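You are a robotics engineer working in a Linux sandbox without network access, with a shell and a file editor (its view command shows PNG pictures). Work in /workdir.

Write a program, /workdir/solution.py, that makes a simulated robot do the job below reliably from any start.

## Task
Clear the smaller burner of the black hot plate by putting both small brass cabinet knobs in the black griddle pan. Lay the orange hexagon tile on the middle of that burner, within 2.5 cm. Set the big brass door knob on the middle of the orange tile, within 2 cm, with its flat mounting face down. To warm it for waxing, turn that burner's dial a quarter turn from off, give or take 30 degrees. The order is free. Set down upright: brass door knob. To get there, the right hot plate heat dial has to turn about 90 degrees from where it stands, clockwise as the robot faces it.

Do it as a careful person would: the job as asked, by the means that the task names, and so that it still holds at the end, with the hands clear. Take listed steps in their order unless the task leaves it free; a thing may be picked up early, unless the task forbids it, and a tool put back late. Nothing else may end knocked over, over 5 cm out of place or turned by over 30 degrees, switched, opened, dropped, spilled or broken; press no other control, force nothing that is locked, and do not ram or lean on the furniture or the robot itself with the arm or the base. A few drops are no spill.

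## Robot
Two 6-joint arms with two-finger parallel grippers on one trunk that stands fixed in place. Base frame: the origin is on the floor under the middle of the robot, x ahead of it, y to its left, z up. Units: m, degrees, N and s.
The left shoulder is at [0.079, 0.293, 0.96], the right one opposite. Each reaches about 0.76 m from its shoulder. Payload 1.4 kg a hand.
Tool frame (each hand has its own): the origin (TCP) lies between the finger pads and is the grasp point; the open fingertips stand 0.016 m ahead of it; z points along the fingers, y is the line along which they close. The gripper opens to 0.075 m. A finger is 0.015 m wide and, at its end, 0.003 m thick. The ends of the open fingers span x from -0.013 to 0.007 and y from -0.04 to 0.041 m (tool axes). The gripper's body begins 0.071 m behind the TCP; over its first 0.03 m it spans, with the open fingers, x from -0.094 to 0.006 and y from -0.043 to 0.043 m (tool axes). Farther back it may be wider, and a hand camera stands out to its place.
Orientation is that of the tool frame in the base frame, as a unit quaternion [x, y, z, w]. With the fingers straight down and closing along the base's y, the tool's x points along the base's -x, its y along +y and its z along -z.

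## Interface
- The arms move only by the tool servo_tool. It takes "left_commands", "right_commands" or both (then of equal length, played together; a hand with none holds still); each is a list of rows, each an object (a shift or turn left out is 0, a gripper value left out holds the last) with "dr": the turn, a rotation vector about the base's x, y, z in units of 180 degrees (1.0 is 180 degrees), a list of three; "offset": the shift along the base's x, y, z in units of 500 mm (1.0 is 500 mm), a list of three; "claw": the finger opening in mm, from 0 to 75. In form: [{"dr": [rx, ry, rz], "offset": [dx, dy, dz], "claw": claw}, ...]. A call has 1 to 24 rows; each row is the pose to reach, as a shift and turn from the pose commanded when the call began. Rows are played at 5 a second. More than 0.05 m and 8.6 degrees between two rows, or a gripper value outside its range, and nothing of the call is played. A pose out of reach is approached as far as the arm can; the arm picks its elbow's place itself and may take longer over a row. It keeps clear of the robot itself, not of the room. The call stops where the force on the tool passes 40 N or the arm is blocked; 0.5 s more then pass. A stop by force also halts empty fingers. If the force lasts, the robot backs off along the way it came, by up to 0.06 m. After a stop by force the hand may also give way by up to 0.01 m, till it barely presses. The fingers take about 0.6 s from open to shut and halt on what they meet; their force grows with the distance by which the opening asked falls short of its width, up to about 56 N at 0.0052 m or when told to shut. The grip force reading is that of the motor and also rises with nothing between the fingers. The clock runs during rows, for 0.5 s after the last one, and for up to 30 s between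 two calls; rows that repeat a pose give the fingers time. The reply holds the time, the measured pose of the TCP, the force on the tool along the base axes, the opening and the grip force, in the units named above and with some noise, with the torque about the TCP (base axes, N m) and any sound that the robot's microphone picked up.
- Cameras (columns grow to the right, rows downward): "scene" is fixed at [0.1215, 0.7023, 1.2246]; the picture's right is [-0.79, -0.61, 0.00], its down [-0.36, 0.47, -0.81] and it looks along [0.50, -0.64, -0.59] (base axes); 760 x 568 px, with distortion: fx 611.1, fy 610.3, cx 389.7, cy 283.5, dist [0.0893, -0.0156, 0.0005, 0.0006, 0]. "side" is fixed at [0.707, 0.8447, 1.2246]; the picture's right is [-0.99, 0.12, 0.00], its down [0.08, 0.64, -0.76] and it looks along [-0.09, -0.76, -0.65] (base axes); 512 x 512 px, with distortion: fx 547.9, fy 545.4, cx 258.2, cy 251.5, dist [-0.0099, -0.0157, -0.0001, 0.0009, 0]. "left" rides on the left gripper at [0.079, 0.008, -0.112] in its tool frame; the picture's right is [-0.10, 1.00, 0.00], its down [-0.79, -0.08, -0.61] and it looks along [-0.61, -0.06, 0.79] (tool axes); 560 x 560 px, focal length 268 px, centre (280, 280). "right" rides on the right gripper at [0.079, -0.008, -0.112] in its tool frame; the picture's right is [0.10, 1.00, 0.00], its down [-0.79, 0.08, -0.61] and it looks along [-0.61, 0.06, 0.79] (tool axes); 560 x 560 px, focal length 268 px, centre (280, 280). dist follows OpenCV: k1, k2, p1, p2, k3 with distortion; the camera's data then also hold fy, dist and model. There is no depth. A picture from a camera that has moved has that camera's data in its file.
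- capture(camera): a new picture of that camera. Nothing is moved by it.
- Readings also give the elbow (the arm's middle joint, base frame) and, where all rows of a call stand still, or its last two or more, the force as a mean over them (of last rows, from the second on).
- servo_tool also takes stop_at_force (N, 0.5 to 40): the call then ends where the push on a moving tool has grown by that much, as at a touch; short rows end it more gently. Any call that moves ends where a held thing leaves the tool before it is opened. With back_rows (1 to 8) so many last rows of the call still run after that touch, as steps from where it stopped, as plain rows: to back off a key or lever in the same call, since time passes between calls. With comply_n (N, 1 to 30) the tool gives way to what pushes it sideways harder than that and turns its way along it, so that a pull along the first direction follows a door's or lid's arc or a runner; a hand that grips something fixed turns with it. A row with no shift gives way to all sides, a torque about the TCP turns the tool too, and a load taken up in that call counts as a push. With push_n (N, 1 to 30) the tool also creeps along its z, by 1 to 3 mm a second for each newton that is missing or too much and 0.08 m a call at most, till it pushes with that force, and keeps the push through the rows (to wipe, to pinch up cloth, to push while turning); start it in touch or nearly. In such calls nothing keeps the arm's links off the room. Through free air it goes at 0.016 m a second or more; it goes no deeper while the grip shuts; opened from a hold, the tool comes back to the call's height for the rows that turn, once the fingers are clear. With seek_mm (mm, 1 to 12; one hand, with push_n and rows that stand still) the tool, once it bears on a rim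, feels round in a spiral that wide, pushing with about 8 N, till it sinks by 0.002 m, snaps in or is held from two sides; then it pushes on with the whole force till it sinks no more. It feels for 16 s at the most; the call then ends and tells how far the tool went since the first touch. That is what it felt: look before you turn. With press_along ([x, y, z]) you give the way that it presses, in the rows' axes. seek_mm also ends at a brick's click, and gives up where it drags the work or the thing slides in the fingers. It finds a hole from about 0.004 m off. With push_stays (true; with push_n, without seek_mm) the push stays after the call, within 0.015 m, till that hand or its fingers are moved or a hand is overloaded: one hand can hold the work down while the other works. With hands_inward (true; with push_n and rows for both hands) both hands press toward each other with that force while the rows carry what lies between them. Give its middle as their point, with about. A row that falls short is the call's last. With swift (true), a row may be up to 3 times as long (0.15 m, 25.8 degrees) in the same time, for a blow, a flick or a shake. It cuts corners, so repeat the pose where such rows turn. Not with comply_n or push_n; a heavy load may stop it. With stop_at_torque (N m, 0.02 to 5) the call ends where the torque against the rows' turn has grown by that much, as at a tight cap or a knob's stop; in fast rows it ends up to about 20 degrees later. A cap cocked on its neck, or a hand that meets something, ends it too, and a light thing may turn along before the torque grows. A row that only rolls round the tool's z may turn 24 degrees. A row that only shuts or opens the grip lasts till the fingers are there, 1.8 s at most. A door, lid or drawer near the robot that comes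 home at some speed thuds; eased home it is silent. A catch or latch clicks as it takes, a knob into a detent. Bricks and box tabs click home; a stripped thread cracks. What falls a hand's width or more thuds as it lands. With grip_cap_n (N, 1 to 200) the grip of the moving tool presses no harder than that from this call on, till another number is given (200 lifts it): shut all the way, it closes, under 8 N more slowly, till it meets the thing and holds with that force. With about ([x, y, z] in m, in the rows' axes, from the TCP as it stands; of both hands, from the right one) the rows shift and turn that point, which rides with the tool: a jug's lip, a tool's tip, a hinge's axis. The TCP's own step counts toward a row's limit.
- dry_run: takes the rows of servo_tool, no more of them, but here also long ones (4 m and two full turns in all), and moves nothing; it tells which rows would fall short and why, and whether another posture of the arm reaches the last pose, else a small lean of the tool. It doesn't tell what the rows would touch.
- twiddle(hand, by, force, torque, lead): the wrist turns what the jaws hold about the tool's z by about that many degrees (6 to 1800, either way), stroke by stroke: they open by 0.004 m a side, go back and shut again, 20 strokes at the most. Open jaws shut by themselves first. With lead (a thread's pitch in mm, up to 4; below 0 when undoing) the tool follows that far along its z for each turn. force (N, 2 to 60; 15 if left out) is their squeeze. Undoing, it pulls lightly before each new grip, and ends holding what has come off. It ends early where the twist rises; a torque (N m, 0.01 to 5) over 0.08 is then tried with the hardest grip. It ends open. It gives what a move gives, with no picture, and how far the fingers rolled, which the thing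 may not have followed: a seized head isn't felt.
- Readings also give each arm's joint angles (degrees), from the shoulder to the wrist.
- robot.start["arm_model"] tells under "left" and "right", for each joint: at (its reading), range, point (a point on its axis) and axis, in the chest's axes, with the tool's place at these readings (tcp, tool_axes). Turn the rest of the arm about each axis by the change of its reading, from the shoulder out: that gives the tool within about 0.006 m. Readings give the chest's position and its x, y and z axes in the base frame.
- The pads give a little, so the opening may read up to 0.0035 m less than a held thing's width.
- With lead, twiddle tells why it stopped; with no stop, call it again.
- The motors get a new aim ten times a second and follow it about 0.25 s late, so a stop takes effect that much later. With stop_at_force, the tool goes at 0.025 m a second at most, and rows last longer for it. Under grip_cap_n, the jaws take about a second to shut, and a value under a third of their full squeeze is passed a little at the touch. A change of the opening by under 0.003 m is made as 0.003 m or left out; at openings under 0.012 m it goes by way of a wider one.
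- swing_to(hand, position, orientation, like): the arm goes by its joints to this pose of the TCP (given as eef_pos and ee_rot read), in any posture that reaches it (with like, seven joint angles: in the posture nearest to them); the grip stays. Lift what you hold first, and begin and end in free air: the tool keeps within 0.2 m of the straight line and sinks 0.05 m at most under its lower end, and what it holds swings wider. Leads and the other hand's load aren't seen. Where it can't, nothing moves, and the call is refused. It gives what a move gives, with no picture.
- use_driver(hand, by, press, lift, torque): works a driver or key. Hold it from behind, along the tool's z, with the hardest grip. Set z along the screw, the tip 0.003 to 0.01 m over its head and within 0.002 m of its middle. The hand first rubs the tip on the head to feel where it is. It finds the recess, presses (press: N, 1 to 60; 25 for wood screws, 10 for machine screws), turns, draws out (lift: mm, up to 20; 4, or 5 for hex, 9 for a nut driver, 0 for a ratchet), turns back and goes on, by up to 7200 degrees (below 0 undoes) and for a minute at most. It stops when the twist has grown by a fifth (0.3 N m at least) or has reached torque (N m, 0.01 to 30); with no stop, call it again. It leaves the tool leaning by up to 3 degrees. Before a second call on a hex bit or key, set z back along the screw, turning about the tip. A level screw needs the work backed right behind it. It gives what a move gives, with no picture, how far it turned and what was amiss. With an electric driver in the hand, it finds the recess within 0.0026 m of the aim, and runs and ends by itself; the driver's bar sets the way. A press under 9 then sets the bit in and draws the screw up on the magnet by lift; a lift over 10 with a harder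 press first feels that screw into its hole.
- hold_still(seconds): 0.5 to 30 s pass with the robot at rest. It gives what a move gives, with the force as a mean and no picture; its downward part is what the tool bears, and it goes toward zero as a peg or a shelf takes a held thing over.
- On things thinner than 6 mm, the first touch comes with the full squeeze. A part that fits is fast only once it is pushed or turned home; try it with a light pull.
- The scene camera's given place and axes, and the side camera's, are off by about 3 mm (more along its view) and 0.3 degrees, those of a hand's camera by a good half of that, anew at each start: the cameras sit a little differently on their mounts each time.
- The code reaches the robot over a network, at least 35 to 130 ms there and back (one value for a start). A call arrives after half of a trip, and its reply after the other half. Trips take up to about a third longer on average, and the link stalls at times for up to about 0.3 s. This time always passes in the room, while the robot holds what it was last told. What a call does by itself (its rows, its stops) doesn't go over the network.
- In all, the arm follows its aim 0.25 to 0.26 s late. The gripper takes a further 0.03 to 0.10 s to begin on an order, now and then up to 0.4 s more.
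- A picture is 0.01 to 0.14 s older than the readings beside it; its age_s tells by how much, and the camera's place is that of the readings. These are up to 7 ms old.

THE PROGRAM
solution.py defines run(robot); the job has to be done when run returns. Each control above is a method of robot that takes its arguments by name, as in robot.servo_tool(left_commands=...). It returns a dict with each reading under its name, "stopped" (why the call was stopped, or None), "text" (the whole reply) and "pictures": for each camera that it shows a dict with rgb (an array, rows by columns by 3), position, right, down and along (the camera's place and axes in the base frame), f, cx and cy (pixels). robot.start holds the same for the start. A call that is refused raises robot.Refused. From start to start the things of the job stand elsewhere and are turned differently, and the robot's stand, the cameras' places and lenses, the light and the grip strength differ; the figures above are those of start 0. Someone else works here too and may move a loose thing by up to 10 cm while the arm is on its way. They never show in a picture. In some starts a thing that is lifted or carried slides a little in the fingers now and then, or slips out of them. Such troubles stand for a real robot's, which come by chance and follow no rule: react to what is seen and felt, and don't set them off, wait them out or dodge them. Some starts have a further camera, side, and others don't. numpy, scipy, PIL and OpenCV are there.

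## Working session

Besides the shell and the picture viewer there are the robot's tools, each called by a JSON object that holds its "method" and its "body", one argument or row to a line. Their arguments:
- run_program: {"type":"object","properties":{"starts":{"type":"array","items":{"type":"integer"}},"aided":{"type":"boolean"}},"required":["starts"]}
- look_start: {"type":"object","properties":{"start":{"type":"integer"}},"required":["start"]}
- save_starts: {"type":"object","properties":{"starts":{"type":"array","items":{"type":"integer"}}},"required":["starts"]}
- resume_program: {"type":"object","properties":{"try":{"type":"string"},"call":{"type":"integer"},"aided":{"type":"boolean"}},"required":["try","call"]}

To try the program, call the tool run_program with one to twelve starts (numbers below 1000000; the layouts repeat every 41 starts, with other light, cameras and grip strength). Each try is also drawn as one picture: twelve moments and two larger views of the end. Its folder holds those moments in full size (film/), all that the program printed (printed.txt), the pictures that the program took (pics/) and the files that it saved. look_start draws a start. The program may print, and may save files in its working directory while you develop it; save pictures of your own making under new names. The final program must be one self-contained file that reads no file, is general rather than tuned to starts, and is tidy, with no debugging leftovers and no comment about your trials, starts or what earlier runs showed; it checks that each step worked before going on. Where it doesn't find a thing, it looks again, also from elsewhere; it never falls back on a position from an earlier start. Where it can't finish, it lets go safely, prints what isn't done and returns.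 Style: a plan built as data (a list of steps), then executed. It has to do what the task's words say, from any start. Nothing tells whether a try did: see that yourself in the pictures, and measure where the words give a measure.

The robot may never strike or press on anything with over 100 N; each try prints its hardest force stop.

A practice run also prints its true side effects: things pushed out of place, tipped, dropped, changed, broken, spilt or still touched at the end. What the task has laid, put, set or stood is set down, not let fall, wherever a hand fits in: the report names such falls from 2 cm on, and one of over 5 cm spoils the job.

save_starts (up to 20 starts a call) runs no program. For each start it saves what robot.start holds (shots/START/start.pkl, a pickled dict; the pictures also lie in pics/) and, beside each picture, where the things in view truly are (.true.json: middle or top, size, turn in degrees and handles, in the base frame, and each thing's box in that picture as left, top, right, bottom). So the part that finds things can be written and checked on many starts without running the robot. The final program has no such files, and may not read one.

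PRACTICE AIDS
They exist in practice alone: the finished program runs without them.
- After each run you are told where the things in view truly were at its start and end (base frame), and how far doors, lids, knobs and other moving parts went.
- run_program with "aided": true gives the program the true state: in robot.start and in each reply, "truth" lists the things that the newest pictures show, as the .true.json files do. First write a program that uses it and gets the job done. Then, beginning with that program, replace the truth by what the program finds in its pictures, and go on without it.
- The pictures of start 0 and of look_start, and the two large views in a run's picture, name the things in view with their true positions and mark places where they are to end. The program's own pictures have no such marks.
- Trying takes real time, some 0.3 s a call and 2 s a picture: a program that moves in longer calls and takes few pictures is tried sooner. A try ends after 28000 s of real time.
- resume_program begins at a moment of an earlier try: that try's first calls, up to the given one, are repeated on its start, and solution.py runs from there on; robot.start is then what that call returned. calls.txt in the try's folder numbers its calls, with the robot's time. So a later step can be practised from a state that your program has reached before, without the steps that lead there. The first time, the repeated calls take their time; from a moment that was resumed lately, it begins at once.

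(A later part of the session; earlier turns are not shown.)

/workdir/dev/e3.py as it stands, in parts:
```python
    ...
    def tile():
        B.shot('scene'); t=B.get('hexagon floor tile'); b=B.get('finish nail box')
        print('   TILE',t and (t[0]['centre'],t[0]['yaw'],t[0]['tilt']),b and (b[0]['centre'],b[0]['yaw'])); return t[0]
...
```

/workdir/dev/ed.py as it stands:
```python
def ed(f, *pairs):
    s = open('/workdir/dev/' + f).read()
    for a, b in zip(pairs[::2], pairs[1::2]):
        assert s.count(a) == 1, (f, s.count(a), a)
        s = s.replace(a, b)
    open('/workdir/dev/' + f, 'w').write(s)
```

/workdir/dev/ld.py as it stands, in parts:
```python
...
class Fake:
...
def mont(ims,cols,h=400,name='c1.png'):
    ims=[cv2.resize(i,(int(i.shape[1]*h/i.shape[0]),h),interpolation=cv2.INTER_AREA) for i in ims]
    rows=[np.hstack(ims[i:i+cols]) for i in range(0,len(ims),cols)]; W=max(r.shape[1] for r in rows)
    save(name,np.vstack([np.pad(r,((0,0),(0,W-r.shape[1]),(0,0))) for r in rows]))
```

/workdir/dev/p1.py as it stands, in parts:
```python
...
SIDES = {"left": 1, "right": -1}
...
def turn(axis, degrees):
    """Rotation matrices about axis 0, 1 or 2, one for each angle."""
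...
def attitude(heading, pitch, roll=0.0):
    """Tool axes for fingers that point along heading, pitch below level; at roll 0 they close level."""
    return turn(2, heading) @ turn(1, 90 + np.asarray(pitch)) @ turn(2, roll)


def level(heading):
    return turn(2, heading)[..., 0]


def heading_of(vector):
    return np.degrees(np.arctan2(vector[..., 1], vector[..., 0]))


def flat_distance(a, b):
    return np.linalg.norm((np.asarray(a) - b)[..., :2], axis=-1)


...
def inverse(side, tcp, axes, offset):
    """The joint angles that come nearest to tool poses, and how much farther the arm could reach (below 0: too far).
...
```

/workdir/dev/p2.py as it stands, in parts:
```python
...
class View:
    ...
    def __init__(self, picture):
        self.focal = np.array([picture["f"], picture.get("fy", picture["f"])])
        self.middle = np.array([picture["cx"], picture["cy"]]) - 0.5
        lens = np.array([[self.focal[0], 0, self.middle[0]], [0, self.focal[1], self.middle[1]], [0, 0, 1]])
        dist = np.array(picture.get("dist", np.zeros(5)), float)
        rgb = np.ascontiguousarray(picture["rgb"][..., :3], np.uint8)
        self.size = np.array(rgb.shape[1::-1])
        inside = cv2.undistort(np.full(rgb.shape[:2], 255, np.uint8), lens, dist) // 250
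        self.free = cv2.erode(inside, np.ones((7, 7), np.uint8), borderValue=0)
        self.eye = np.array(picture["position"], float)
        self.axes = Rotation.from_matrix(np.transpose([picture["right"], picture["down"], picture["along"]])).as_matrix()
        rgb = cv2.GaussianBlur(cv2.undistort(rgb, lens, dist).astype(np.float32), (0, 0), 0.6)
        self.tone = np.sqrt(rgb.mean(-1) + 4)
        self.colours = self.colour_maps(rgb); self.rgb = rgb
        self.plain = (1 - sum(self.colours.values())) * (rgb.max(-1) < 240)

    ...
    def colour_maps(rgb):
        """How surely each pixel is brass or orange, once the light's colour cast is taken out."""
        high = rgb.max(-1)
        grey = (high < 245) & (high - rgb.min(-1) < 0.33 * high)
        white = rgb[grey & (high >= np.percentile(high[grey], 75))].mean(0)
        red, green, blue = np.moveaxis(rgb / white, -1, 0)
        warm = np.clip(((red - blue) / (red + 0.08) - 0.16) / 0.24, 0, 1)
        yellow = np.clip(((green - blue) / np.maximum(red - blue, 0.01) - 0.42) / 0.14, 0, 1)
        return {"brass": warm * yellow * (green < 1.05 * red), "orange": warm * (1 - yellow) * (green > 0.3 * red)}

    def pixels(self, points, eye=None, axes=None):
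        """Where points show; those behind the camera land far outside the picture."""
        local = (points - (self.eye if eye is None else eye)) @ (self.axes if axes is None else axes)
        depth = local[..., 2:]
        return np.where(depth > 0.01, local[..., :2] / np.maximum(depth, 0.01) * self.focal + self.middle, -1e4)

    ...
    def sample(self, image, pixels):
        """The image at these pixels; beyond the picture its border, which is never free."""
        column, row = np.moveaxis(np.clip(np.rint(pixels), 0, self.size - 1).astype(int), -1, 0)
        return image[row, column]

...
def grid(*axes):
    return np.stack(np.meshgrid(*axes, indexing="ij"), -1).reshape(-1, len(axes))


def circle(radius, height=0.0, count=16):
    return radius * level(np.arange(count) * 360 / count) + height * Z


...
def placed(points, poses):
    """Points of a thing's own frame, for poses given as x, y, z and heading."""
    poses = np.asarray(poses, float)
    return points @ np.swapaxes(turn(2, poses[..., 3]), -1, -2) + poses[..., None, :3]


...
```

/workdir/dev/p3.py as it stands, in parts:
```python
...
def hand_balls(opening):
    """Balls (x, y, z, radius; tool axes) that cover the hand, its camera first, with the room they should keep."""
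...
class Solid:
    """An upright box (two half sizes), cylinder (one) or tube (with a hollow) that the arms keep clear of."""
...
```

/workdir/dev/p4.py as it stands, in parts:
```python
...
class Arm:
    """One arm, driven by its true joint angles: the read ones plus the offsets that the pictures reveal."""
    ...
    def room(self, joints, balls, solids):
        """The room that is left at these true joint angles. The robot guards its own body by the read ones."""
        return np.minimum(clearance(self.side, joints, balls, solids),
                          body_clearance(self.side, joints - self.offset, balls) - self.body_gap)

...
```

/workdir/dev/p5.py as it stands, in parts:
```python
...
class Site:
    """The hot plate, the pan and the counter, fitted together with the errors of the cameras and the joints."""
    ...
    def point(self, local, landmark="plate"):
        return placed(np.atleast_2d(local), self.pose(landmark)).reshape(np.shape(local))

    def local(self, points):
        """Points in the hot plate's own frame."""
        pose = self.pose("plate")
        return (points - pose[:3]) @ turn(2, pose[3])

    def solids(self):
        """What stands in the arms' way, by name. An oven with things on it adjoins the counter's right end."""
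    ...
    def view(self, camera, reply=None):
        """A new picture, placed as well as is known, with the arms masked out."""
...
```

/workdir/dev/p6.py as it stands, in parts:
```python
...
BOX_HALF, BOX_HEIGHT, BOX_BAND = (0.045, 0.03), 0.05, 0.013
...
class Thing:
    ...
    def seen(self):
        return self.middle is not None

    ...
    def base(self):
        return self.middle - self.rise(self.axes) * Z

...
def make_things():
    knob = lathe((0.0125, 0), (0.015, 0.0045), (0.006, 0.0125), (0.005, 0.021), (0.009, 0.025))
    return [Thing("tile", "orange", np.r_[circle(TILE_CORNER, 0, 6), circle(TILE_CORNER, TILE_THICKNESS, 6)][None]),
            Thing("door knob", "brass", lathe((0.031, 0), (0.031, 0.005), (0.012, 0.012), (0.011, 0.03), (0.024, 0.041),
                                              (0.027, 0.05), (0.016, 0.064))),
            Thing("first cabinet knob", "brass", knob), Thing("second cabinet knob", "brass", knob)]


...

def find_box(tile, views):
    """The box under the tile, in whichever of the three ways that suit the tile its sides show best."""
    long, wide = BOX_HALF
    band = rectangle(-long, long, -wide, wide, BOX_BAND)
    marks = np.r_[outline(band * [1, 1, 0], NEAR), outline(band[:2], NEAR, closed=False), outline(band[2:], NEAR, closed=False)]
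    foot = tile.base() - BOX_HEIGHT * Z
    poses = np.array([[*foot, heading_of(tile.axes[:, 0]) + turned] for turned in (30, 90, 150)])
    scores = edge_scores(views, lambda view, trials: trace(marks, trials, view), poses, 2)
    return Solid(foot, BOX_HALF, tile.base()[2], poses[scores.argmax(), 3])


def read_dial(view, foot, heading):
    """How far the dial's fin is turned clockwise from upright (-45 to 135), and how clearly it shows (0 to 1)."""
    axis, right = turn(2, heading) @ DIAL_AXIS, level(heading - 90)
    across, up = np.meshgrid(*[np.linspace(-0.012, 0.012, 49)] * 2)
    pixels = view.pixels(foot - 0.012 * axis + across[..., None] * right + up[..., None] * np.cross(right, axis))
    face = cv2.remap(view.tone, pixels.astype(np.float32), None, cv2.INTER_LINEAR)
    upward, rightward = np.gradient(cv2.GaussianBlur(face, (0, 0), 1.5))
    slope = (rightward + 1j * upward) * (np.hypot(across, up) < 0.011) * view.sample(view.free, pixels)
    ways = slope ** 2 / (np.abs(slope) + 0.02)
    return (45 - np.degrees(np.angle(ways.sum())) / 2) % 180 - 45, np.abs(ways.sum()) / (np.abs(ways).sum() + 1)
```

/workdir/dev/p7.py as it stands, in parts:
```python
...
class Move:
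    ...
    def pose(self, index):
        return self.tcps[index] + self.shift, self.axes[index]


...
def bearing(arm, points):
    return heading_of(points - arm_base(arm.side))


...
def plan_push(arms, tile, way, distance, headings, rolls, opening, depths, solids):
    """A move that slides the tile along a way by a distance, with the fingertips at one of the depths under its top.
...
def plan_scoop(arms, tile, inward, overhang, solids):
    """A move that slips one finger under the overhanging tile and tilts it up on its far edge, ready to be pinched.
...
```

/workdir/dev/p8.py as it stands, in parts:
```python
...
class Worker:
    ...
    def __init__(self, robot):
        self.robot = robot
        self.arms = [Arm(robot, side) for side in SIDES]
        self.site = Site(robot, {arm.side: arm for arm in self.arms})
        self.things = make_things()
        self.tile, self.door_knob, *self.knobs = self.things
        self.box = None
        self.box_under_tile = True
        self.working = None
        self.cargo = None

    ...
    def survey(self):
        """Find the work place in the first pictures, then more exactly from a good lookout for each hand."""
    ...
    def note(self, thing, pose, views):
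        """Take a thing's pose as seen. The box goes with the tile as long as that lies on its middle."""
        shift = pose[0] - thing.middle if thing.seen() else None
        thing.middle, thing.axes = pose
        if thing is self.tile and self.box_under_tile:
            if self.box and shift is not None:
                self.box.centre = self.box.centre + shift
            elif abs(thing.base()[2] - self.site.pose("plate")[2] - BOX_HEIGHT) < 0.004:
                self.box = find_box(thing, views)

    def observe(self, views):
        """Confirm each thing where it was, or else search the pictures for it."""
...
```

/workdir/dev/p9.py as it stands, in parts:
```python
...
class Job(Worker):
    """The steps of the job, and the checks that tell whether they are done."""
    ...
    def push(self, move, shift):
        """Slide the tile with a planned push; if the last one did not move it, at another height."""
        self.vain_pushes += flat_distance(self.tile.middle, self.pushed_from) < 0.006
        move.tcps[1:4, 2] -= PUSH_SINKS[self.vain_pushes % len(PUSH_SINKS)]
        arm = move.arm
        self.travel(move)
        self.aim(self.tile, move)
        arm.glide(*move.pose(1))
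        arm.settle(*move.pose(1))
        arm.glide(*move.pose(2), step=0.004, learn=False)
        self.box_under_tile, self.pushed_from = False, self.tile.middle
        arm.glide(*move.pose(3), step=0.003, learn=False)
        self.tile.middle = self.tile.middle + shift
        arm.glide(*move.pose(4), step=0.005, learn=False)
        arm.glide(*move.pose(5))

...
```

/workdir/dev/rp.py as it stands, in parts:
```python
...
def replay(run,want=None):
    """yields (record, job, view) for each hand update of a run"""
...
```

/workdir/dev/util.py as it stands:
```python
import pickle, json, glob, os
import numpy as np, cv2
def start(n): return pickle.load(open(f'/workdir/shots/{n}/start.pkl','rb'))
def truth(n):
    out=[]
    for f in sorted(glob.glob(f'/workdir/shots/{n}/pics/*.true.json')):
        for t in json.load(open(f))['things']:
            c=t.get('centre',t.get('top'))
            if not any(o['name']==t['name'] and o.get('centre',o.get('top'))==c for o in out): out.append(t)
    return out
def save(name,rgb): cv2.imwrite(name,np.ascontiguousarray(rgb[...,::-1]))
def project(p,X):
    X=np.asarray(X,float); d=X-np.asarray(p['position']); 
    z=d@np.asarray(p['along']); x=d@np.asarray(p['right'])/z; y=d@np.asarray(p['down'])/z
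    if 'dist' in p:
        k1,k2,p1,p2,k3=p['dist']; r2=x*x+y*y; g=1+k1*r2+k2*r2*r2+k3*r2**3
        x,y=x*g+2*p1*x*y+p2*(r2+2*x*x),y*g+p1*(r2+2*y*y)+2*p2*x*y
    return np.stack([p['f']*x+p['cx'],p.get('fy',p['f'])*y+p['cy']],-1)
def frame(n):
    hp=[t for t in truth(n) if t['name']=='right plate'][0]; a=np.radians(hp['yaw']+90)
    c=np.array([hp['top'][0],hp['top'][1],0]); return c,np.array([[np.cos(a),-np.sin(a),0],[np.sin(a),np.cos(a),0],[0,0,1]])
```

```bash
cd /workdir/runs; grep -v '^\s*$' 025_start1/printed.txt | cut -c1-200 | sed -n '1,200p' | grep -v 'settle\|grip' | head -70; echo ======; grep -v '^\s*$' 025_start20/printed.txt | cut -c1-200 | head -90
```

```text
      [0] TRUE cabinet knob [0.467, 0.226, 0.527] -135.0 0
      [0] TRUE cabinet knob [0.495, 0.283, 0.527] -135.0 0
      [0] TRUE griddle pan [0.402, 0.426, 0.537] 15.0 0
      [0] TRUE hexagon floor tile [0.58, -0.014, 0.493] -135.0 0
      [0] TRUE brass door knob [0.655, 0.095, 0.472] -87.0 0
      [0] TRUE hot plate [0.421, 0.336, 0.477] -45.0 0
   [0] survey True [510.3 252.2 439.1] 45.0 pan [-19.1 240.2] corner [-239.8 -415.1] [ 0.5 -0.2  1.1 -1.6 -0.1  1.1] [ 0.7 -0.9  1.  -1.3 -0.1  2.4]
   [1] travel left c0.1 h10 p90 i12 err [-1.9  0.5  0.3]
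   [2] travel right c0.0 h41 p70 i312 err [-0.3 -0.3  0.6]
      [3] TRUE finish nail box [0.58, -0.014, 0.465] -135.0 0
   [5] travel right c0.4 h-20 p90 i16 err [ 1.   0.2 -0. ]
   [6] travel left c0.0 h-5 p80 i322 err [-1.7  1.2 -2.7]
   [7] survey True [515.2 256.9 439.4] 45.0 pan [-19.4 240. ] corner [-239.7 -411.8] [ 1.4  0.5 -0.1 -1.2 -0.1  1.9] [ 0.3  0.5 -0.4 -1.6 -0.2  1.9]
   [7] observe ['left', 'right', 'scene', 'side'] tile e[ 0.2 -0.8  0.5] door e[-1.1 -1.4  0. ] firs e[ 0.7 -0.1  0.5] seco e[ 1.3 -0.8  0.5]
   [10] observe ['left', 'scene', 'side'] tile e[-0.2 -1.2  0.4] door e[-1.2 -1.4  0. ] firs e[0.3 0.2 0.5] seco e[ 0.9 -0.5  0.5]
Next: one cabinet knob in the pan
   [11] travel left c0.0 h-9 p60 i0 err [ 0.5 -0.6 -0.5]
   [12] aim first cabinet knob e[ 0.8 -0.1  0.8] shift [-2.3 -0.3 -2. ] off [ 1.2  0.5 -0.2 -0.7  0.2  1.7]
   [14] aim first cabinet knob e[ 1.  -0.3  0.9] shift [-1.6 -1.4 -2. ] off [ 1.2  0.5 -0.3 -0.6  0.2  1.5]
   [18] took first cabinet knob [-1.1  0.   9.4] w 0.0281 err [-1.  -0.3  0.7]
   [19] travel left c0.0 h20 p60 i0 err [-0.   1.1 -0.8]
      [20] TRUE cabinet knob [0.37, 0.404, 0.555] -102.0 1
   [20] held [-1.1  0.   9.4] -> [ 1.6 -0.   7.4] turn [0. 4. 0.] before e[0.9 4.5 2.4] after e[-2.1  5.9  2.7] w 0.0277
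      [27] TRUE cabinet knob [0.375, 0.408, 0.532] -101.0 0
   [29] observe ['left', 'scene', 'side'] tile e[ 0.  -1.8  1.2] door e[-0.6 -1.3  0. ] firs e[ 1.   0.3 -0. ] seco e[ 0.9 -0.5  0.5]
Next: both cabinet knobs in the pan
   [30] travel left c0.0 h-1 p56 i0 err [-0.2 -0.1  0. ]
   [31] aim second cabinet knob e[ 0.9 -0.6  0.6] shift [-1.4  0.5 -1.4] off [ 1.2  0.6 -0.4 -0.7  0.3  1.4]
   [33] aim second cabinet knob e[ 1.  -0.6  0.6] shift [-0.7  0.5 -1.3] off [ 1.3  0.6 -0.5 -0.7  0.3  1.4]
   [37] took second cabinet knob [-0.3  0.   9.5] w 0.0287 err [-0.1  0.   0.7]
   [38] travel left c0.0 h29 p56 i0 err [-0.8  0.3 -1. ]
      [39] TRUE cabinet knob [0.366, 0.457, 0.556] -104.0 0
   [39] held [-0.3  0.   9.5] -> [-0.3 -0.   8.4] turn [-0. -6. -0.] before e[1.8 6.1 0.7] after e[1.2 6.3 1.6] w 0.0287
      [46] TRUE cabinet knob [0.369, 0.46, 0.532] -104.0 0
   [48] observe ['left', 'scene', 'side'] tile e[ 0.  -2.   1.3] door e[-0.5 -1.   0. ] firs e[ 0.9  2.  -0. ] seco e[ 1.3  1.9 -0. ]
Next: the tile drawn over an edge
Trouble: no arm can push the tile
   [50] travel left c0.0 h-5 p80 i322 err [1.7 0.1 0.8]
   [51] update 0.58 True [ 1.3  0.5  0.2 -1.3 -0.1  1.5]
   [53] observe ['left', 'scene', 'side'] tile e[-0.  -1.2  1.3] door e[-0.9 -1.3  0. ] firs e[ 2.3  1.3 -0. ] seco e[ 2.   1.9 -0. ]
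Next: the tile drawn over an edge
Trouble: no arm can push the tile
   [55] travel left c0.0 h-5 p80 i322 err [ 0.6 -1.1  1.2]
   [56] update 0.57 True [ 1.3  0.4  0.3 -1.4 -0.2  1.5]
   [58] observe ['left', 'scene', 'side'] tile e[-0.  -1.9  1.2] door e[-1.3 -1.6  0. ] firs e[ 1.9  1.  -0. ] seco e[ 2.   1.9 -0. ]
Next: the tile drawn over an edge
Trouble: no arm can push the tile
   [60] travel left c0.0 h-5 p80 i322 err [ 1.3 -0.7  1.8]
   [61] update 0.57 True [ 1.1  0.4  0.4 -1.5 -0.2  1.4]
   [63] observe ['left', 'scene', 'side'] tile e[-0.1 -1.9  1.2] door e[-1.3 -1.6  0. ] firs e[ 2.2  1.4 -0. ] seco e[ 2.   1.9 -0. ]
Next: the tile drawn over an edge
Trouble: no arm can push the tile
   [65] travel left c0.0 h-5 p80 i322 err [ 2.7 -1.6  1.4]
   [66] update 0.58 True [ 1.   0.4  0.3 -1.4 -0.1  1.4]
   [68] observe ['left', 'scene', 'side'] tile e[ 0.3 -1.5  1.2] door e[-1.3 -1.6  0. ] firs e[ 1.9  1.  -0. ] seco e[ 2.  2. -0.]
Next: the tile drawn over an edge
Trouble: no arm can push the tile
   [70] travel left c0.0 h-5 p80 i322 err [ 1.8 -1.3  1.2]
   [71] update 0.58 True [ 0.9  0.4  0.3 -1.5 -0.2  1.3]
   [73] observe ['left', 'scene', 'side'] tile e[-0.1 -1.8  1.2] door e[-1.3 -1.6  0. ] firs e[ 1.9  1.1 -0. ] seco e[ 2.  2. -0.]
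Next: the tile drawn over an edge
Trouble: no arm can push the tile
   [75] travel left c0.0 h-5 p80 i322 err [ 0.8 -0.7  1.4]
   [76] update 0.58 True [ 0.9  0.4  0.4 -1.6 -0.2  1.3]
   [78] observe ['left', 'scene', 'side'] tile e[-0.5 -1.4  1.2] door e[-1.  -1.9  0. ] firs e[ 1.9  1.1 -0. ] seco e[ 2.  2. -0.]
Next: the tile drawn over an edge
Trouble: no arm can push the tile
   [80] travel left c0.0 h-5 p80 i322 err [ 0.8 -0.6  1.4]
   [81] update 0.57 True [ 0.9  0.4  0.5 -1.6 -0.2  1.3]
   [83] observe ['left', 'scene', 'side'] tile e[-0.5 -1.4  1.2] door e[-1.  -1.9  0. ] firs e[ 1.9  1.1 -0. ] seco e[ 2.  2. -0.]
======
      [0] TRUE cabinet knob [0.64, 0.08, 0.527] 180.0 0
      [0] TRUE cabinet knob [0.7, 0.1, 0.527] 180.0 0
      [0] TRUE griddle pan [0.736, 0.267, 0.537] -30.0 0
      [0] TRUE hexagon floor tile [0.55, -0.17, 0.493] 180.0 0
      [0] TRUE brass door knob [0.687, -0.189, 0.472] -136.0 0
      [0] TRUE finish nail box [0.55, -0.17, 0.465] 180.0 0
      [0] TRUE hot plate [0.685, 0.19, 0.477] -90.0 0
   [0] survey True [686.4  62.4 438.6] -0.1 pan [-19.9 240. ] corner [-239.7 -414.2] [-1.1  0.5  0.2 -1.8 -2.5  2.6] [ 0.6  0.9 -0.8  2.8  1.7  1. ]
   [1] travel left c0.1 h10 p90 i12 err [-0.4  0.8  0.8]
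   [2] travel right c0.0 h24 p70 i312 err [-1.1 -1.3 -0.4]
   [4] travel right c0.1 h-10 p90 i12 err [ 1.9 -0.  -0.1]
   [5] travel left c0.0 h-16 p70 i312 err [-1.3 -0.7 -3. ]
   [6] survey True [686.6  64.5 439.3] -0.1 pan [-20.1 240.2] corner [-239.4 -414.3] [-0.8  0.4  0.  -1.4 -2.5  2.9] [-0.2  1.1 -0.7  2.3  1.2  0.1]
   [6] observe ['left', 'right', 'scene', 'side'] tile e[-0.5  0.3  0.5] door e[0.5 1.  0. ] firs e[ 0.8 -0.   0.5] seco e[0.5 0.1 0.5]
   [9] observe ['left', 'scene', 'side'] tile e[-0.5 -0.8  0.5] door e[-0.1 -0.1  0. ] firs e[ 0.8 -0.1  0.5] seco e[0.4 0.1 0.5]
Next: one cabinet knob in the pan
   [10] travel left c0.1 h-21 p44 i0 err [-0.3 -0.5  0.3]
   [11] aim second cabinet knob e[ 0.4 -0.   0.7] shift [-0.4  1.6 -1.4] off [-0.9  0.3 -0.2 -1.  -2.8  3.2]
   [13] aim second cabinet knob e[ 0.4 -0.   0.8] shift [-0.8  0.2 -2.4] off [-1.   0.4 -0.1 -1.1 -2.7  3.1]
   [15] settle [0.2 0.4 0.7] sag [-0.1 -0.   0.  -0.1 -0.4 -0.2]
   [16] grip (0,) 0.0268 err [ 0.5 -0.  -0.2] F [-0.5, -0.2, 1.4]
   [17] took second cabinet knob [ 0.8 -0.   8.5] w 0.0268 err [-2.8  0.7 -2.8]
   [18] travel left c0.0 h-3 p44 i0 err [0.4 1.  2.3]
      [19] TRUE cabinet knob [0.67, 0.267, 0.563] -161.0 1
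   [19] held [ 0.8 -0.   8.5] -> [1. 0. 7.] turn [ 0.  1. -0.] before e[ 1.2  3.7 -2.6] after e[-0.   3.7 -1.6] w 0.0268
   [23] settle [0.4 0.  0.6] sag [-0.2  0.  -0.1 -0.3 -0.3  0.1]
   [25] grip (0.05,) 0.0498 err [0.2 0.  0.5] F [-6.2, 0.1, 4.2]
      [28] TRUE cabinet knob [0.671, 0.267, 0.532] -162.0 0
   [30] observe ['left', 'scene', 'side'] tile e[-0.4 -1.9  1. ] door e[-0.9  0.3  0. ] firs e[0.5 0.8 0.5] seco e[-0.4  1.6 -0. ]
Next: both cabinet knobs in the pan
   [31] travel left c16.8 h-17 p32 i0 err [-0.5 -2.   2.1]
   [32] aim first cabinet knob e[0.6 0.7 0.7] shift [-0.4  0.1 -0.9] off [-0.9  0.3 -0.1 -1.1 -2.7  3.3]
   [34] update 0.25 False [-0.9  0.3 -0.1 -1.1 -2.7  3.3]
   [34] aim first cabinet knob e[0.6 0.7 0.7] shift [ 0.1  0.5 -0.5] off [-0.9  0.3 -0.1 -1.1 -2.7  3.3]
   [37] settle [1.1 0.3 0.9] sag [ 0.   0.1 -0.7  0.6 -0.3 -0.1]
   [38] grip (0,) 0.0 err [-2.7  0.4 -3.7] F [2.1, -0.7, -1.7]
Trouble: the fingers did not get hold of the first cabinet knob
   [41] travel left c0.0 h-15 p70 i312 err [-2.   1.7 -0.4]
      [42] TRUE cabinet knob [0.703, 0.096, 0.527] -175.0 0
   [42] update 0.67 True [-1.2  0.5 -0.  -1.3 -2.7  2.8]
   [44] observe ['left', 'scene', 'side'] tile e[-0.7 -0.5  1.1] door e[-0.3  0.2  0. ] firs e[0.6 0.2 0.5] seco e[ 0.2  1.  -0. ]
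Next: both cabinet knobs in the pan
Trouble: no arm can carry it there
   [45] grip (0.075,) 0.075 err [-2.8  2.  -0.6] F [1.0, -0.3, -2.6]
   [46] travel left c0.0 h-15 p70 i312 err [-4.3  1.3 -2.1]
   [47] update 0.66 True [-1.2  0.5 -0.1 -1.2 -2.7  2.8]
   [49] observe ['left', 'scene', 'side'] tile e[-0.8 -0.5  1.1] door e[ 0.2 -0.3  0. ] firs e[0.6 0.2 0.5] seco e[ 0.2  1.1 -0. ]
Next: both cabinet knobs in the pan
Trouble: no arm can carry it there
   [50] grip (0.075,) 0.075 err [-1.1  0.6  0.7] F [3.2, -0.8, -2.2]
   [51] travel left c0.0 h-15 p70 i312 err [-0.8  0.4  1. ]
   [52] update 0.67 True [-1.2  0.5 -0.1 -1.2 -2.7  2.8]
   [54] observe ['left', 'scene', 'side'] tile e[-0.8 -0.5  1.1] door e[ 0.2 -0.3  0. ] firs e[0.6 0.2 0.5] seco e[ 0.2  1.1 -0. ]
Next: both cabinet knobs in the pan
Trouble: no arm can carry it there
   [55] grip (0.075,) 0.075 err [-0.4  0.5  1.2] F [-1.4, -0.2, -0.5]
   [56] travel left c0.0 h-15 p70 i312 err [0.2 0.6 1.6]
   [57] update 0.67 True [-1.1  0.5 -0.1 -1.2 -2.6  2.9]
   [59] observe ['left', 'scene', 'side'] tile e[-0.8 -0.5  1.1] door e[ 0.2 -0.3  0. ] firs e[0.6 0.2 0.5] seco e[ 0.2  1.1 -0. ]
Next: both cabinet knobs in the pan
Trouble: no arm can carry it there
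   [60] grip (0.075,) 0.075 err [1.  0.4 2.4] F [-1.2, -0.3, -0.5]
   [61] travel left c0.0 h-15 p70 i312 err [1.2 0.4 2.6]
   [62] update 0.66 True [-1.1  0.5 -0.1 -1.2 -2.6  2.9]
   [64] observe ['left', 'scene', 'side'] tile e[-0.8 -0.5  1.1] door e[-0.3 -0.3  0. ] firs e[0.6 0.2 0.5] seco e[ 0.2  1.1 -0. ]
Next: both cabinet knobs in the pan
Trouble: no arm can carry it there
   [65] grip (0.075,) 0.075 err [ 1.4 -0.   2.7] F [1.2, 0.4, -1.1]
   [66] travel left c0.0 h-15 p70 i312 err [ 1.8 -0.1  2.8]
   [67] update 0.67 True [-1.   0.5 -0.1 -1.2 -2.6  2.9]
   [69] observe ['left', 'scene', 'side'] tile e[-0.8 -0.5  1.1] door e[ 0.2 -0.3  0. ] firs e[0.6 0.3 0.5] seco e[ 0.2  1.1 -0. ]
   [70] travel left c0.1 h10 p90 i12 err [2.8 1.7 1.6]
   [72] observe ['scene', 'side'] tile e[-0.8 -1.5  1.1] door e[-0.3 -0.3  0. ] firs e[ 0.6 -0.2  0.5] seco e[ 0.2  0.6 -0. ]
Not done: both cabinet knobs in the pan; the tile drawn over an edge; the tile on the burner; the tile on the burner's middle; the door knob upright on the tile's middle; the dial a quarter turn from 
cpu 54
```

```bash
cd /workdir/dev; cat > t22.py <<'E'
from ld import *
r=Fake(1); print({k:[ (j['range']) for j in v['joints']] if 'joints' in v else v for k,v in r.start['arm_model'].items() if k=='left'})
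def setup(n):
    r=Fake(n); arms={s:Arm(r,s) for s in SIDES}; A=list(arms.values()); S=Site(r,arms); c,R=frame(n); h=heading_of(R[:,0])
    S.values[:9]=[*c[:2],.44,h,*(c+R@[-.02,.24,0])[:2],*(c+R@[-.2396,-.415,0])[:2],h]
    so=S.solids(); so['box']=Solid(S.point([-.14,-.235,0]),BOX_HALF,.49,h)
    return A,S,h,list(so.values())
def desc(m,k=-1):
    R=m.axes[k]; return '%s c%.1f h%d p%d r%d'%(m.arm.side[0].upper(),m.cost,round(heading_of(R[:,2])),round(-np.degrees(np.arcsin(R[2,2]))),round(R[2,1]*1.3))
def tr(f):
    try: return f()
    except Trouble as e: return 'XXXX'
if __name__=='__main__':
  A,S,h,so=setup(1); tile=make_things()[0]; tile.middle=S.point([-.14,-.235,.0535]); tile.axes=turn(2,h+30)
  for op in (.07,.075):
    for dh in (0,-5,-10,-15,-20):
        print(op,dh,[tr(lambda:desc(plan_push(A,tile,-level(h),.03,[h+dh],[0],op,[d],so))) for d in (.014,.01,.007,.005)])
  for w in (90,-90):
    print('side',w,tr(lambda:desc(plan_push(A,tile,level(h+w),.018,np.arange(-90,91,10),[-90,0,90],0,[.01,.0055],so))))
    t2=make_things()[0]; t2.axes=tile.axes; t2.middle=tile.middle+.018*level(h+w)
    print('scoop',tr(lambda:desc(plan_scoop(A,t2,-level(h+w),.027,so))))
  A,S,h,so=setup(20); k=S.point([.01,.035,.0875]); a=A[0]
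  for p in range(22,42,2):
    ax=attitude(bearing(a,k),p); out=[]
    for below in (.003,.005):
      for s in np.arange(-.01,.02,.0005):
        t=k+(.0125-below)*Z-s*level(bearing(a,k))-ax@[-.008,0,.016]; q,sp=inverse('left',t,ax,np.zeros(6))
        if sp>0: out+=[round(s*1e3,1),q[:4],round(a.room(q,hand_balls(.05),so)*1e3,1)]; break
    print(p,*out)
E
OMP_NUM_THREADS=1 python t22.py
```

```text
{'left': {'at': [4.47, 17.16, 0.0, 124.09, 38.63, 90.14, 4.47], 'range': [[-148.0, 173.0], [-88.0, 118.0], [0.0, 0.0], [2.0, 175.0], [-88.0, 88.0], [2.0, 178.0], [-118.0, 118.0]], 'point': [[0.06, 0.3, -0.0409], [0.0799, 0.2984, 0.0], [0.0799, 0.2984, 0.0], [0.1576, 0.2924, 0.2522], [0.3571, 0.2768, 0.0987], [0.3967, 0.2737, 0.0248], [0.3574, 0.2769, -0.0106]], 'axis': [[0.0, 0.0, -1.0], [0.0779, 0.997, 0.0], [0.0, 0.0, 0.0], [0.0779, 0.997, 0.0], [0.0779, 0.997, 0.0], [0.997, -0.0779, 0.002], [-0.0022, -0.0023, 1.0]], 'slides': [False, False, False, False, False, False, False], 'tcp': [0.3136, 0.2772, -0.1417], 'tool_axes': [[-1.0, -0.0002, -0.0022], [-0.0002, 1.0, 0.0023], [0.0022, 0.0023, -1.0]]}}
0.07 0 ['XXXX', 'XXXX', 'XXXX', 'R c20.3 h45 p35 r0']
0.07 -5 ['XXXX', 'XXXX', 'XXXX', 'R c22.9 h40 p35 r0']
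0.07 -10 ['XXXX', 'XXXX', 'XXXX', 'XXXX']
0.07 -15 ['XXXX', 'XXXX', 'XXXX', 'XXXX']
0.07 -20 ['XXXX', 'XXXX', 'XXXX', 'XXXX']
0.075 0 ['XXXX', 'XXXX', 'XXXX', 'R c13.4 h45 p35 r0']
0.075 -5 ['XXXX', 'XXXX', 'XXXX', 'R c17.0 h40 p35 r0']
0.075 -10 ['XXXX', 'XXXX', 'XXXX', 'XXXX']
0.075 -15 ['XXXX', 'XXXX', 'XXXX', 'XXXX']
0.075 -20 ['XXXX', 'XXXX', 'XXXX', 'XXXX']
side 90 R c2.6 h40 p40 r-1
scoop L c0.5 h-38 p27 r1
side -90 R c2.5 h40 p35 r-1
scoop XXXX
22 9.5 [-17.4 116.4  17.9 -36.1] 9.0 11.5 [-17.4 116.4  18.6 -36.7] 7.0
24 7.0 [-17.4 116.3  15.7 -31.8] 8.3 9.0 [-17.4 116.2  16.5 -32.5] 7.2
26 5.5 [-17.4 116.2  13.6 -27.6] 9.4 7.0 [-17.4 116.4  13.9 -28. ] 7.4
28 4.5 [-17.4 116.4  11.  -23.2] 9.6 6.0 [-17.4 116.5  11.5 -23.7] 7.6
30 5.0 [-17.4 116.    9.9 -19.6] 9.9 6.5 [-17.4 116.   10.5 -20.2] 7.9
32 5.5 [-17.4 116.4   7.1 -15.3] 10.1 7.0 [-17.4 116.2   8.1 -16. ] 8.1
34 7.5 [-17.4 115.6   7.  -12.3] 10.4 8.5 [-17.4 115.8   7.  -12.6] 8.5
36 9.5 [-17.4 114.7   7.   -9.5] 10.9 10.5 [-17.4 115.    7.   -9.7] 9.0
38 12.5 [-17.4 113.9   7.   -6.7] 11.2 13.5 [-17.4 114.2   7.   -6.9] 9.2
40 16.0 [-17.4 113.1   7.   -3.9] 11.5 17.0 [-17.4 113.4   7.   -4.2] 9.5
```

```bash
cd /workdir/dev; cat rp.py; cat t15.py; cat util.py; ls ../runs
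```

```text
from ld import *
import json
def pic(run,name):
    p=json.load(open(f'/workdir/runs/{run}/pics/{name}.json')); p['rgb']=cv2.imread(f'/workdir/runs/{run}/pics/{name}.png')[...,::-1]; return p
def hand_reply(base,side,p):
    """a reply with the arm where that picture was taken"""
    r=dict(base); p0=base['pictures'][side]; R0=Rotation.from_quat(base[side+'_ee_rot']).as_matrix(); t0=np.array(base[side+'_eef_pos'])
    A=lambda p: Rotation.from_matrix(np.transpose([p['right'],p['down'],p['along']])).as_matrix()
    R=A(p)@A(p0).T@R0; t=p['position']-R@R0.T@(p0['position']-t0); q=inverse(side,t,R,np.zeros(6))[0]; m=-SIDES[side]
    r[side+'_eef_pos']=t; r[side+'_ee_rot']=Rotation.from_matrix(R).as_quat(); r[side+'_joint angles']=[m*q[0],q[1],0,q[2]+WRIST_KINK,q[3],90+m*q[4],m*q[5]]
    r['pictures']={side:p}; return r
import pickle,re
def replay(run,want=None):
    """yields (record, job, view) for each hand update of a run"""
    run=os.path.basename(glob.glob('/workdir/runs/'+run+'*')[0]); U=pickle.load(open(f'/workdir/runs/{run}/upd.pkl','rb'))
    P={s:[(os.path.basename(f)[:-5],json.load(open(f))) for f in sorted(glob.glob(f'/workdir/runs/{run}/pics/*_{s}.json')) if 'true' not in f] for s in SIDES}
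    class R: start=dict(U[0]['replies']['left'],pictures={c:pic(run,'000_'+c) for c in('scene','side','left','right') if os.path.exists(f'/workdir/runs/{run}/pics/000_{c}.png')})
    job=Job(R); at={s:0 for s in SIDES}
    for u in U:
        s=u['side']; rep=u['replies'][s]; cam=np.array(rep[s+'_eef_pos'])+Rotation.from_quat(rep[s+'_ee_rot']).apply([.079,.008*SIDES[s],-.112])
        k=next((i for i in range(at[s]+1,len(P[s])) if np.linalg.norm(P[s][i][1]['position']-cam)<.004),None)
        if k is None: continue
        at[s]=k
        if want and not want(u): continue
        for a in job.arms: a.reply=u['replies'][a.side]
        job.site.adopt(u['values'],FIRST_SPREAD.copy(),[]); yield u,job,job.site.view(s,{'pictures':{s:pic(run,P[s][k][0])}})
def logged(run,word):
    return {int(m[1]):m[2] for m in re.finditer(r'\[(\d+)\] '+word+' (.*)',open(glob.glob('/workdir/runs/'+run+'*')[0]+'/printed.txt').read())}
from ld import *
for n in eval(sys.argv[1]):
    r=Fake(n,n%2==0); j=Job(r); S=j.site; c,R=frame(n); t0=time.time()
    F=[S.view(k) for k in S.fixed]; H=[S.view(k) for k in SIDES]; ok=S.survey(F,H); j.observe(H+F); T=truth(n)
    e=lambda t,nm:'LOST' if not t.seen() else round(min([np.linalg.norm(S.local(t.middle)-(x['centre']-c-.44*Z)@R) for x in T if nm in x['name']]+[.999])*1e3)
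    print(n,ok,(S.values[:3]-c-.44*Z)*1e3,round(S.values[3]-heading_of(R[:,0]),1),'pan',S.local(S.pose('pan')[:3])[:2]*1e3-[-20,240],'corner',S.local(S.pose('counter')[:3])[:2]*1e3-[-239.6,-415],[e(t,nm) for t,nm in zip(j.things,('tile','door knob','cabinet','cabinet'))],j.box and round((j.box.heading-heading_of(R[:,0])+90)%180-90),flush=True)
import pickle, json, glob, os
import numpy as np, cv2
def start(n): return pickle.load(open(f'/workdir/shots/{n}/start.pkl','rb'))
def truth(n):
    out=[]
    for f in sorted(glob.glob(f'/workdir/shots/{n}/pics/*.true.json')):
        for t in json.load(open(f))['things']:
            c=t.get('centre',t.get('top'))
            if not any(o['name']==t['name'] and o.get('centre',o.get('top'))==c for o in out): out.append(t)
    return out
def save(name,rgb): cv2.imwrite(name,np.ascontiguousarray(rgb[...,::-1]))
def project(p,X):
    X=np.asarray(X,float); d=X-np.asarray(p['position']); 
    z=d@np.asarray(p['along']); x=d@np.asarray(p['right'])/z; y=d@np.asarray(p['down'])/z
    if 'dist' in p:
        k1,k2,p1,p2,k3=p['dist']; r2=x*x+y*y; g=1+k1*r2+k2*r2*r2+k3*r2**3
        x,y=x*g+2*p1*x*y+p2*(r2+2*x*x),y*g+p1*(r2+2*y*y)+2*p2*x*y
    return np.stack([p['f']*x+p['cx'],p.get('fy',p['f'])*y+p['cy']],-1)
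def frame(n):
    hp=[t for t in truth(n) if t['name']=='right plate'][0]; a=np.radians(hp['yaw']+90)
    c=np.array([hp['top'][0],hp['top'][1],0]); return c,np.array([[np.cos(a),-np.sin(a),0],[np.sin(a),np.cos(a),0],[0,0,1]])
004_start0
005_start10
005_start2
006_start10
007_start10
008_start10
009_start10
010_start10
011_start10
012_start10
013_start10
014_start10
015_start0
015_start10
016_start0
017_start0
017_start12
017_start28
017_start3
018_start28
019_start12
020_start12
020_start28
020_start3
021_start10
021_start13
022_start12
022_start3
022_start6
023_start3
024_start3
025_start1
025_start20
025_start3
025_start36
```

```bash
cd /workdir/dev; cat > t23.py <<'E'
from rp import *
ims=[]
def crop(v,P,r=.09,S=300,extra=None):
    u=v.pixels(P); rr=r*v.focal[0]/np.linalg.norm(P-v.eye); k=S/2/rr
    M=np.array([[k,0,S/2-k*u[0]],[0,k,S/2-k*u[1]]])
    im=cv2.warpAffine((255*(v.rgb/255.)**.7*(.6+.4*v.free[...,None])).astype(np.uint8),M,(S,S),flags=cv2.INTER_CUBIC)
    if extra is not None:
        for p in extra: 
            if p[0]>-9e3: cv2.circle(im,tuple(np.rint(M@[*p[:2],1]).astype(int)),1,(255,0,255),-1)
    return np.ascontiguousarray(im[::-1,::-1]) if v.camera in SIDES else im
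if __name__=='__main__':
  for n in (0,1,20,28,36):
    r=Fake(n); j=Job(r); S=j.site; c,R=frame(n)
    for k in S.fixed: ims.append(crop(S.view(k),c+R@[-.14,-.235,.465]))
  for run in ('025_start1','025_start3','025_start36'):
    for u,j,v in replay(run,lambda u:u['side']=='right' and u['n']<75 or u['n']<10):
        ims.append(crop(v,j.site.point([-.14,-.235,.025])))
  mont(ims[:24],6,260)
E
OMP_NUM_THREADS=1 python t23.py
```

```text
(no output)
```

View /workdir/dev/c1.png

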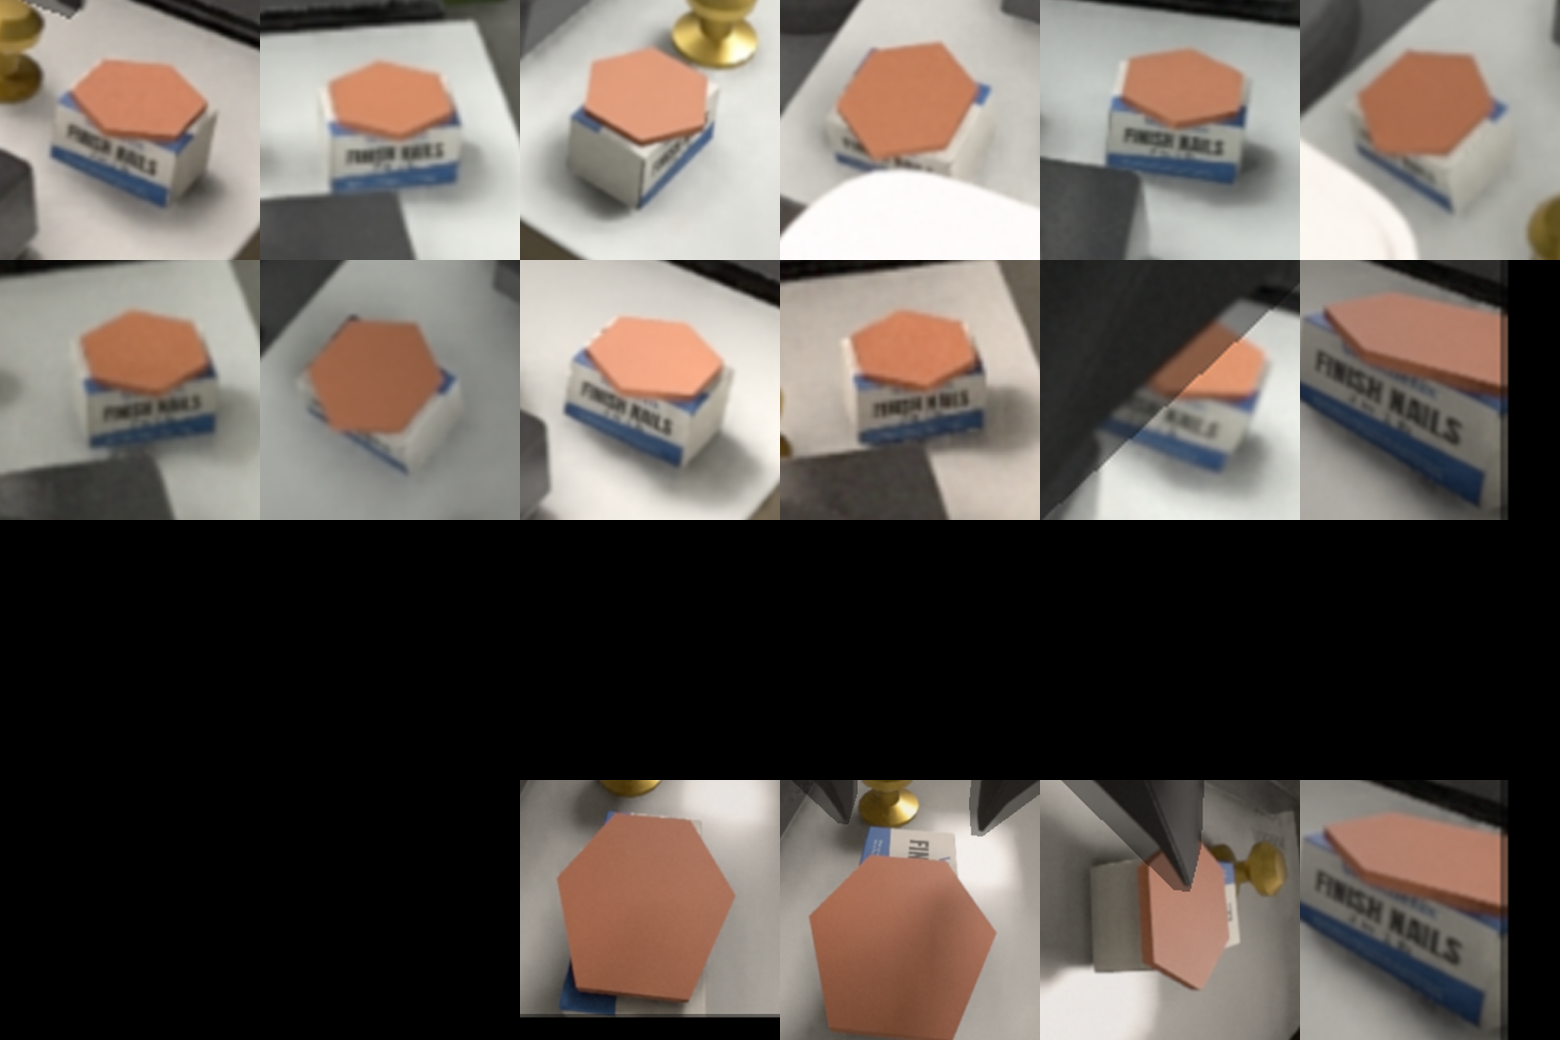

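```bash
cd /workdir/dev; python - <<'E'
from ed import ed
s=open('p6.py').read(); a=s.index('def find_box'); b=s.index('def read_dial')
s=s[:a]+'''def find_box(tile, views, expected):
    """The box under the tile, by the blue band along the foot of its long sides; in doubt near the expected place."""
    along, up = np.r_[grid(np.linspace(-0.9, 0.9, 10), [-1, 1]), grid([-1, 1], np.linspace(-0.5, 0.5, 5))].T
    inner, outer = (np.stack([along * (BOX_HALF[0] + margin), 0 * up + BOX_HALF[1], BOX_BAND / 2 + up * (BOX_BAND / 2 + margin)], 1)
                    for margin in (-0.003, 0.003))
    best = np.r_[tile.base() - BOX_HEIGHT * Z, 90]
    for shifts, turns in ((np.linspace(-0.042, 0.042, 29), np.arange(-90, 90, 5)), (np.linspace(-0.004, 0.004, 9), np.arange(-4, 5))):
        poses = best + grid(shifts, shifts, [0], turns)
        scores = -flat_distance(poses[:, :3], expected) / 0.01
        for view in views:
            averted = (level(poses[:, 3] + 90) * (view.eye - poses[:, :3])).sum(1) < 0
            facing = poses + np.outer(averted, [0, 0, 0, 180])
            for rim, sign in ((inner, 1), (outer, -1)):
                scores += sign * view.sample(view.blue * view.free, view.pixels(placed(rim, facing))).sum(1)
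        best = poses[scores.argmax()]
    return Solid(best[:3], BOX_HALF, tile.base()[2], best[3])


'''+s[b:]
open('p6.py','w').write(s)
ed('p2.py','''        self.colours = self.colour_maps(rgb); self.rgb = rgb
''','''        self.colours, self.blue = self.colour_maps(rgb); self.rgb = rgb
''','''"""How surely each pixel is brass or orange, once''','''"""How surely each pixel is brass or orange, and how surely blue, once''',
'''        return {"brass": warm * yellow * (green < 1.05 * red), "orange": warm * (1 - yellow) * (green > 0.3 * red)}
''','''        colours = {"brass": warm * yellow * (green < 1.05 * red), "orange": warm * (1 - yellow) * (green > 0.3 * red)}
        return colours, np.clip(((blue - red) / (blue + 0.08) - 0.08) / 0.3, 0, 1)
''')
ed('p8.py','''        self.box_under_tile = True
''','',
'''        """Take a thing's pose as seen. The box goes with the tile as long as that lies on its middle."""
        shift = pose[0] - thing.middle if thing.seen() else None
        thing.middle, thing.axes = pose
        if thing is self.tile and self.box_under_tile:
            if self.box and shift is not None:
                self.box.centre = self.box.centre + shift
            elif abs(thing.base()[2] - self.site.pose("plate")[2] - BOX_HEIGHT) < 0.004:
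                self.box = find_box(thing, views)
''','''        """Take a thing's pose as seen, and with the tile's that of the box, as long as it lies on that."""
        thing.middle, thing.axes = pose
        if thing is self.tile and abs(thing.base()[2] - self.site.pose("plate")[2] - BOX_HEIGHT) < 0.004:
            self.box = find_box(thing, views, self.box.centre if self.box else thing.middle)
''')
ed('p9.py','self.box_under_tile, self.pushed_from = False, self.tile.middle','self.pushed_from = self.tile.middle')
E
cat > t24.py <<'E'
from ld import *
for n in eval(sys.argv[1]):
    r=Fake(n,n%2==0); j=Job(r); S=j.site; c,R=frame(n)
    F=[S.view(k) for k in S.fixed]; H=[S.view(k) for k in SIDES]; ok=S.survey(F,H); j.observe(H+F); T=truth(n); out=[]
    if not j.tile.seen(): print(n,'no tile'); continue
    for V in (F[:1],F+H):
        t0=time.time(); b=find_box(j.tile,V,j.tile.middle+[.012,-.012,0]); out+=[(S.local(b.centre)[:2]-[-.14,-.235])*1e3,round((b.heading-S.values[3]+90)%180-90)]
    print(n,len(F),*out,round(time.time()-t0,1),flush=True)
E
(OMP_NUM_THREADS=1 python t24.py "range(0,21)" > o1.txt & OMP_NUM_THREADS=1 python t24.py "range(21,41)" > o2.txt; wait); cat o1.txt o2.txt
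```

```text
0 2 [ 0.9 -2.4] 0 [ 0.9 -2.4] 1 0.6
1 1 [2.  0.8] 1 [1.3 0. ] 1 0.4
2 2 [-5.2 -6.7] 2 [-2.2 -0.7] 1 0.5
3 1 [-4.  -2.1] 1 [-3.  -1.1] 0 0.4
4 2 [  0.2 -19.4] -82 [ 3.2 -0.4] 1 0.5
5 1 [-0.7 -2.7] 1 [-0.7 -2.7] 1 0.4
6 2 [-2.   0.9] 1 [-2.  -0.1] 1 0.6
7 1 [-5.2 -2.2] -86 [ 1.8 -3.3] 0 0.4
8 2 [-1.5 -2.7] -86 [-1.5 -2.7] 2 0.5
9 1 [-0.4 -2.3] 2 [ 0.6 -1.3] 0 0.5
10 2 [ 0.6 -3.2] 4 [ 0.6 -3.2] 2 0.6
11 1 [-0.4 -3.7] 4 [-0.4 -1.7] 2 0.5
12 2 [ 5.2 -0.5] -89 [ 2.2 -0.5] 0 0.6
13 1 [ 1.4 -2.3] 2 [ 0.4 -1.3] 0 0.5
14 2 [-1.8 -2.3] 1 [-2.8 -0.3] 1 0.6
15 1 [ 0.6 -2.6] 2 [-0.4 -2.6] 2 0.4
16 2 [ 5.9 -3.6] 4 [ 4.9 -0.6] 3 0.6
17 1 [-0.8 -1.6] -1 [ 0.3 -2.6] 1 0.5
18 2 [ 3.5 -3.2] 5 [ 0.5 -2.3] 2 0.6
19 1 [-0.3 -3. ] 1 [-0.3 -3. ] -1 0.5
20 2 [ 1.8 -1.7] 4 [-1.2  0.2] -1 0.6
21 1 [ 1.6 -3.8] -1 [ 0.6 -0.8] -1 0.5
22 2 [14.1 -4. ] 1 [ 1.1 -1.9] -1 0.6
23 1 [-1.6 -5.6] 3 [ 1.4 -1.6] -1 0.5
24 2 [  7.5 -11.3] -73 [-0.5 -0.4] 1 0.5
25 1 [-2.4 -1.9] 2 [-1.4 -0.9] 1 0.4
26 2 [-6.7  0.9] 1 [-1.7 -0.1] 0 0.5
27 1 [ 1.3 -2.2] 3 [ 0.3 -1.2] 1 0.5
28 2 [-1.4 -3.2] 4 [-0.7 -2.5] 2 0.5
29 1 [ 1.  -3.5] 3 [ 1.  -2.5] 1 0.4
30 2 [ 1.  -3.3] 6 [-0.  -1.3] 0 0.6
31 1 [-0.9 -3. ] 2 [ 1. -1.] 1 0.5
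32 2 [-1.8  1.5] 0 [-1.8 -0.5] 1 0.6
33 1 [-4.7 -0.2] 1 [ 8.3 -2.2] 6 0.5
34 2 [2.4 0.2] 88 [ 0.4 -1.8] 4 0.6
35 1 [ 2.9 -2.2] 1 [ 2.9 -2.2] 1 0.5
36 2 [ 3.1 -3.8] 3 [-0.5 -1.7] 0 0.5
37 1 [-3.1 -9.6] -77 [ 0.9 -1.6] 0 0.4
38 2 [ 0.8 -2.6] 0 [ 1.8 -1.6] -1 0.6
39 1 [ 0.1 -2.3] 3 [ 0.1 -2.3] 0 0.4
40 2 [-2.1 -2.7] 2 [-1.1 -1.7] 3 0.6
```

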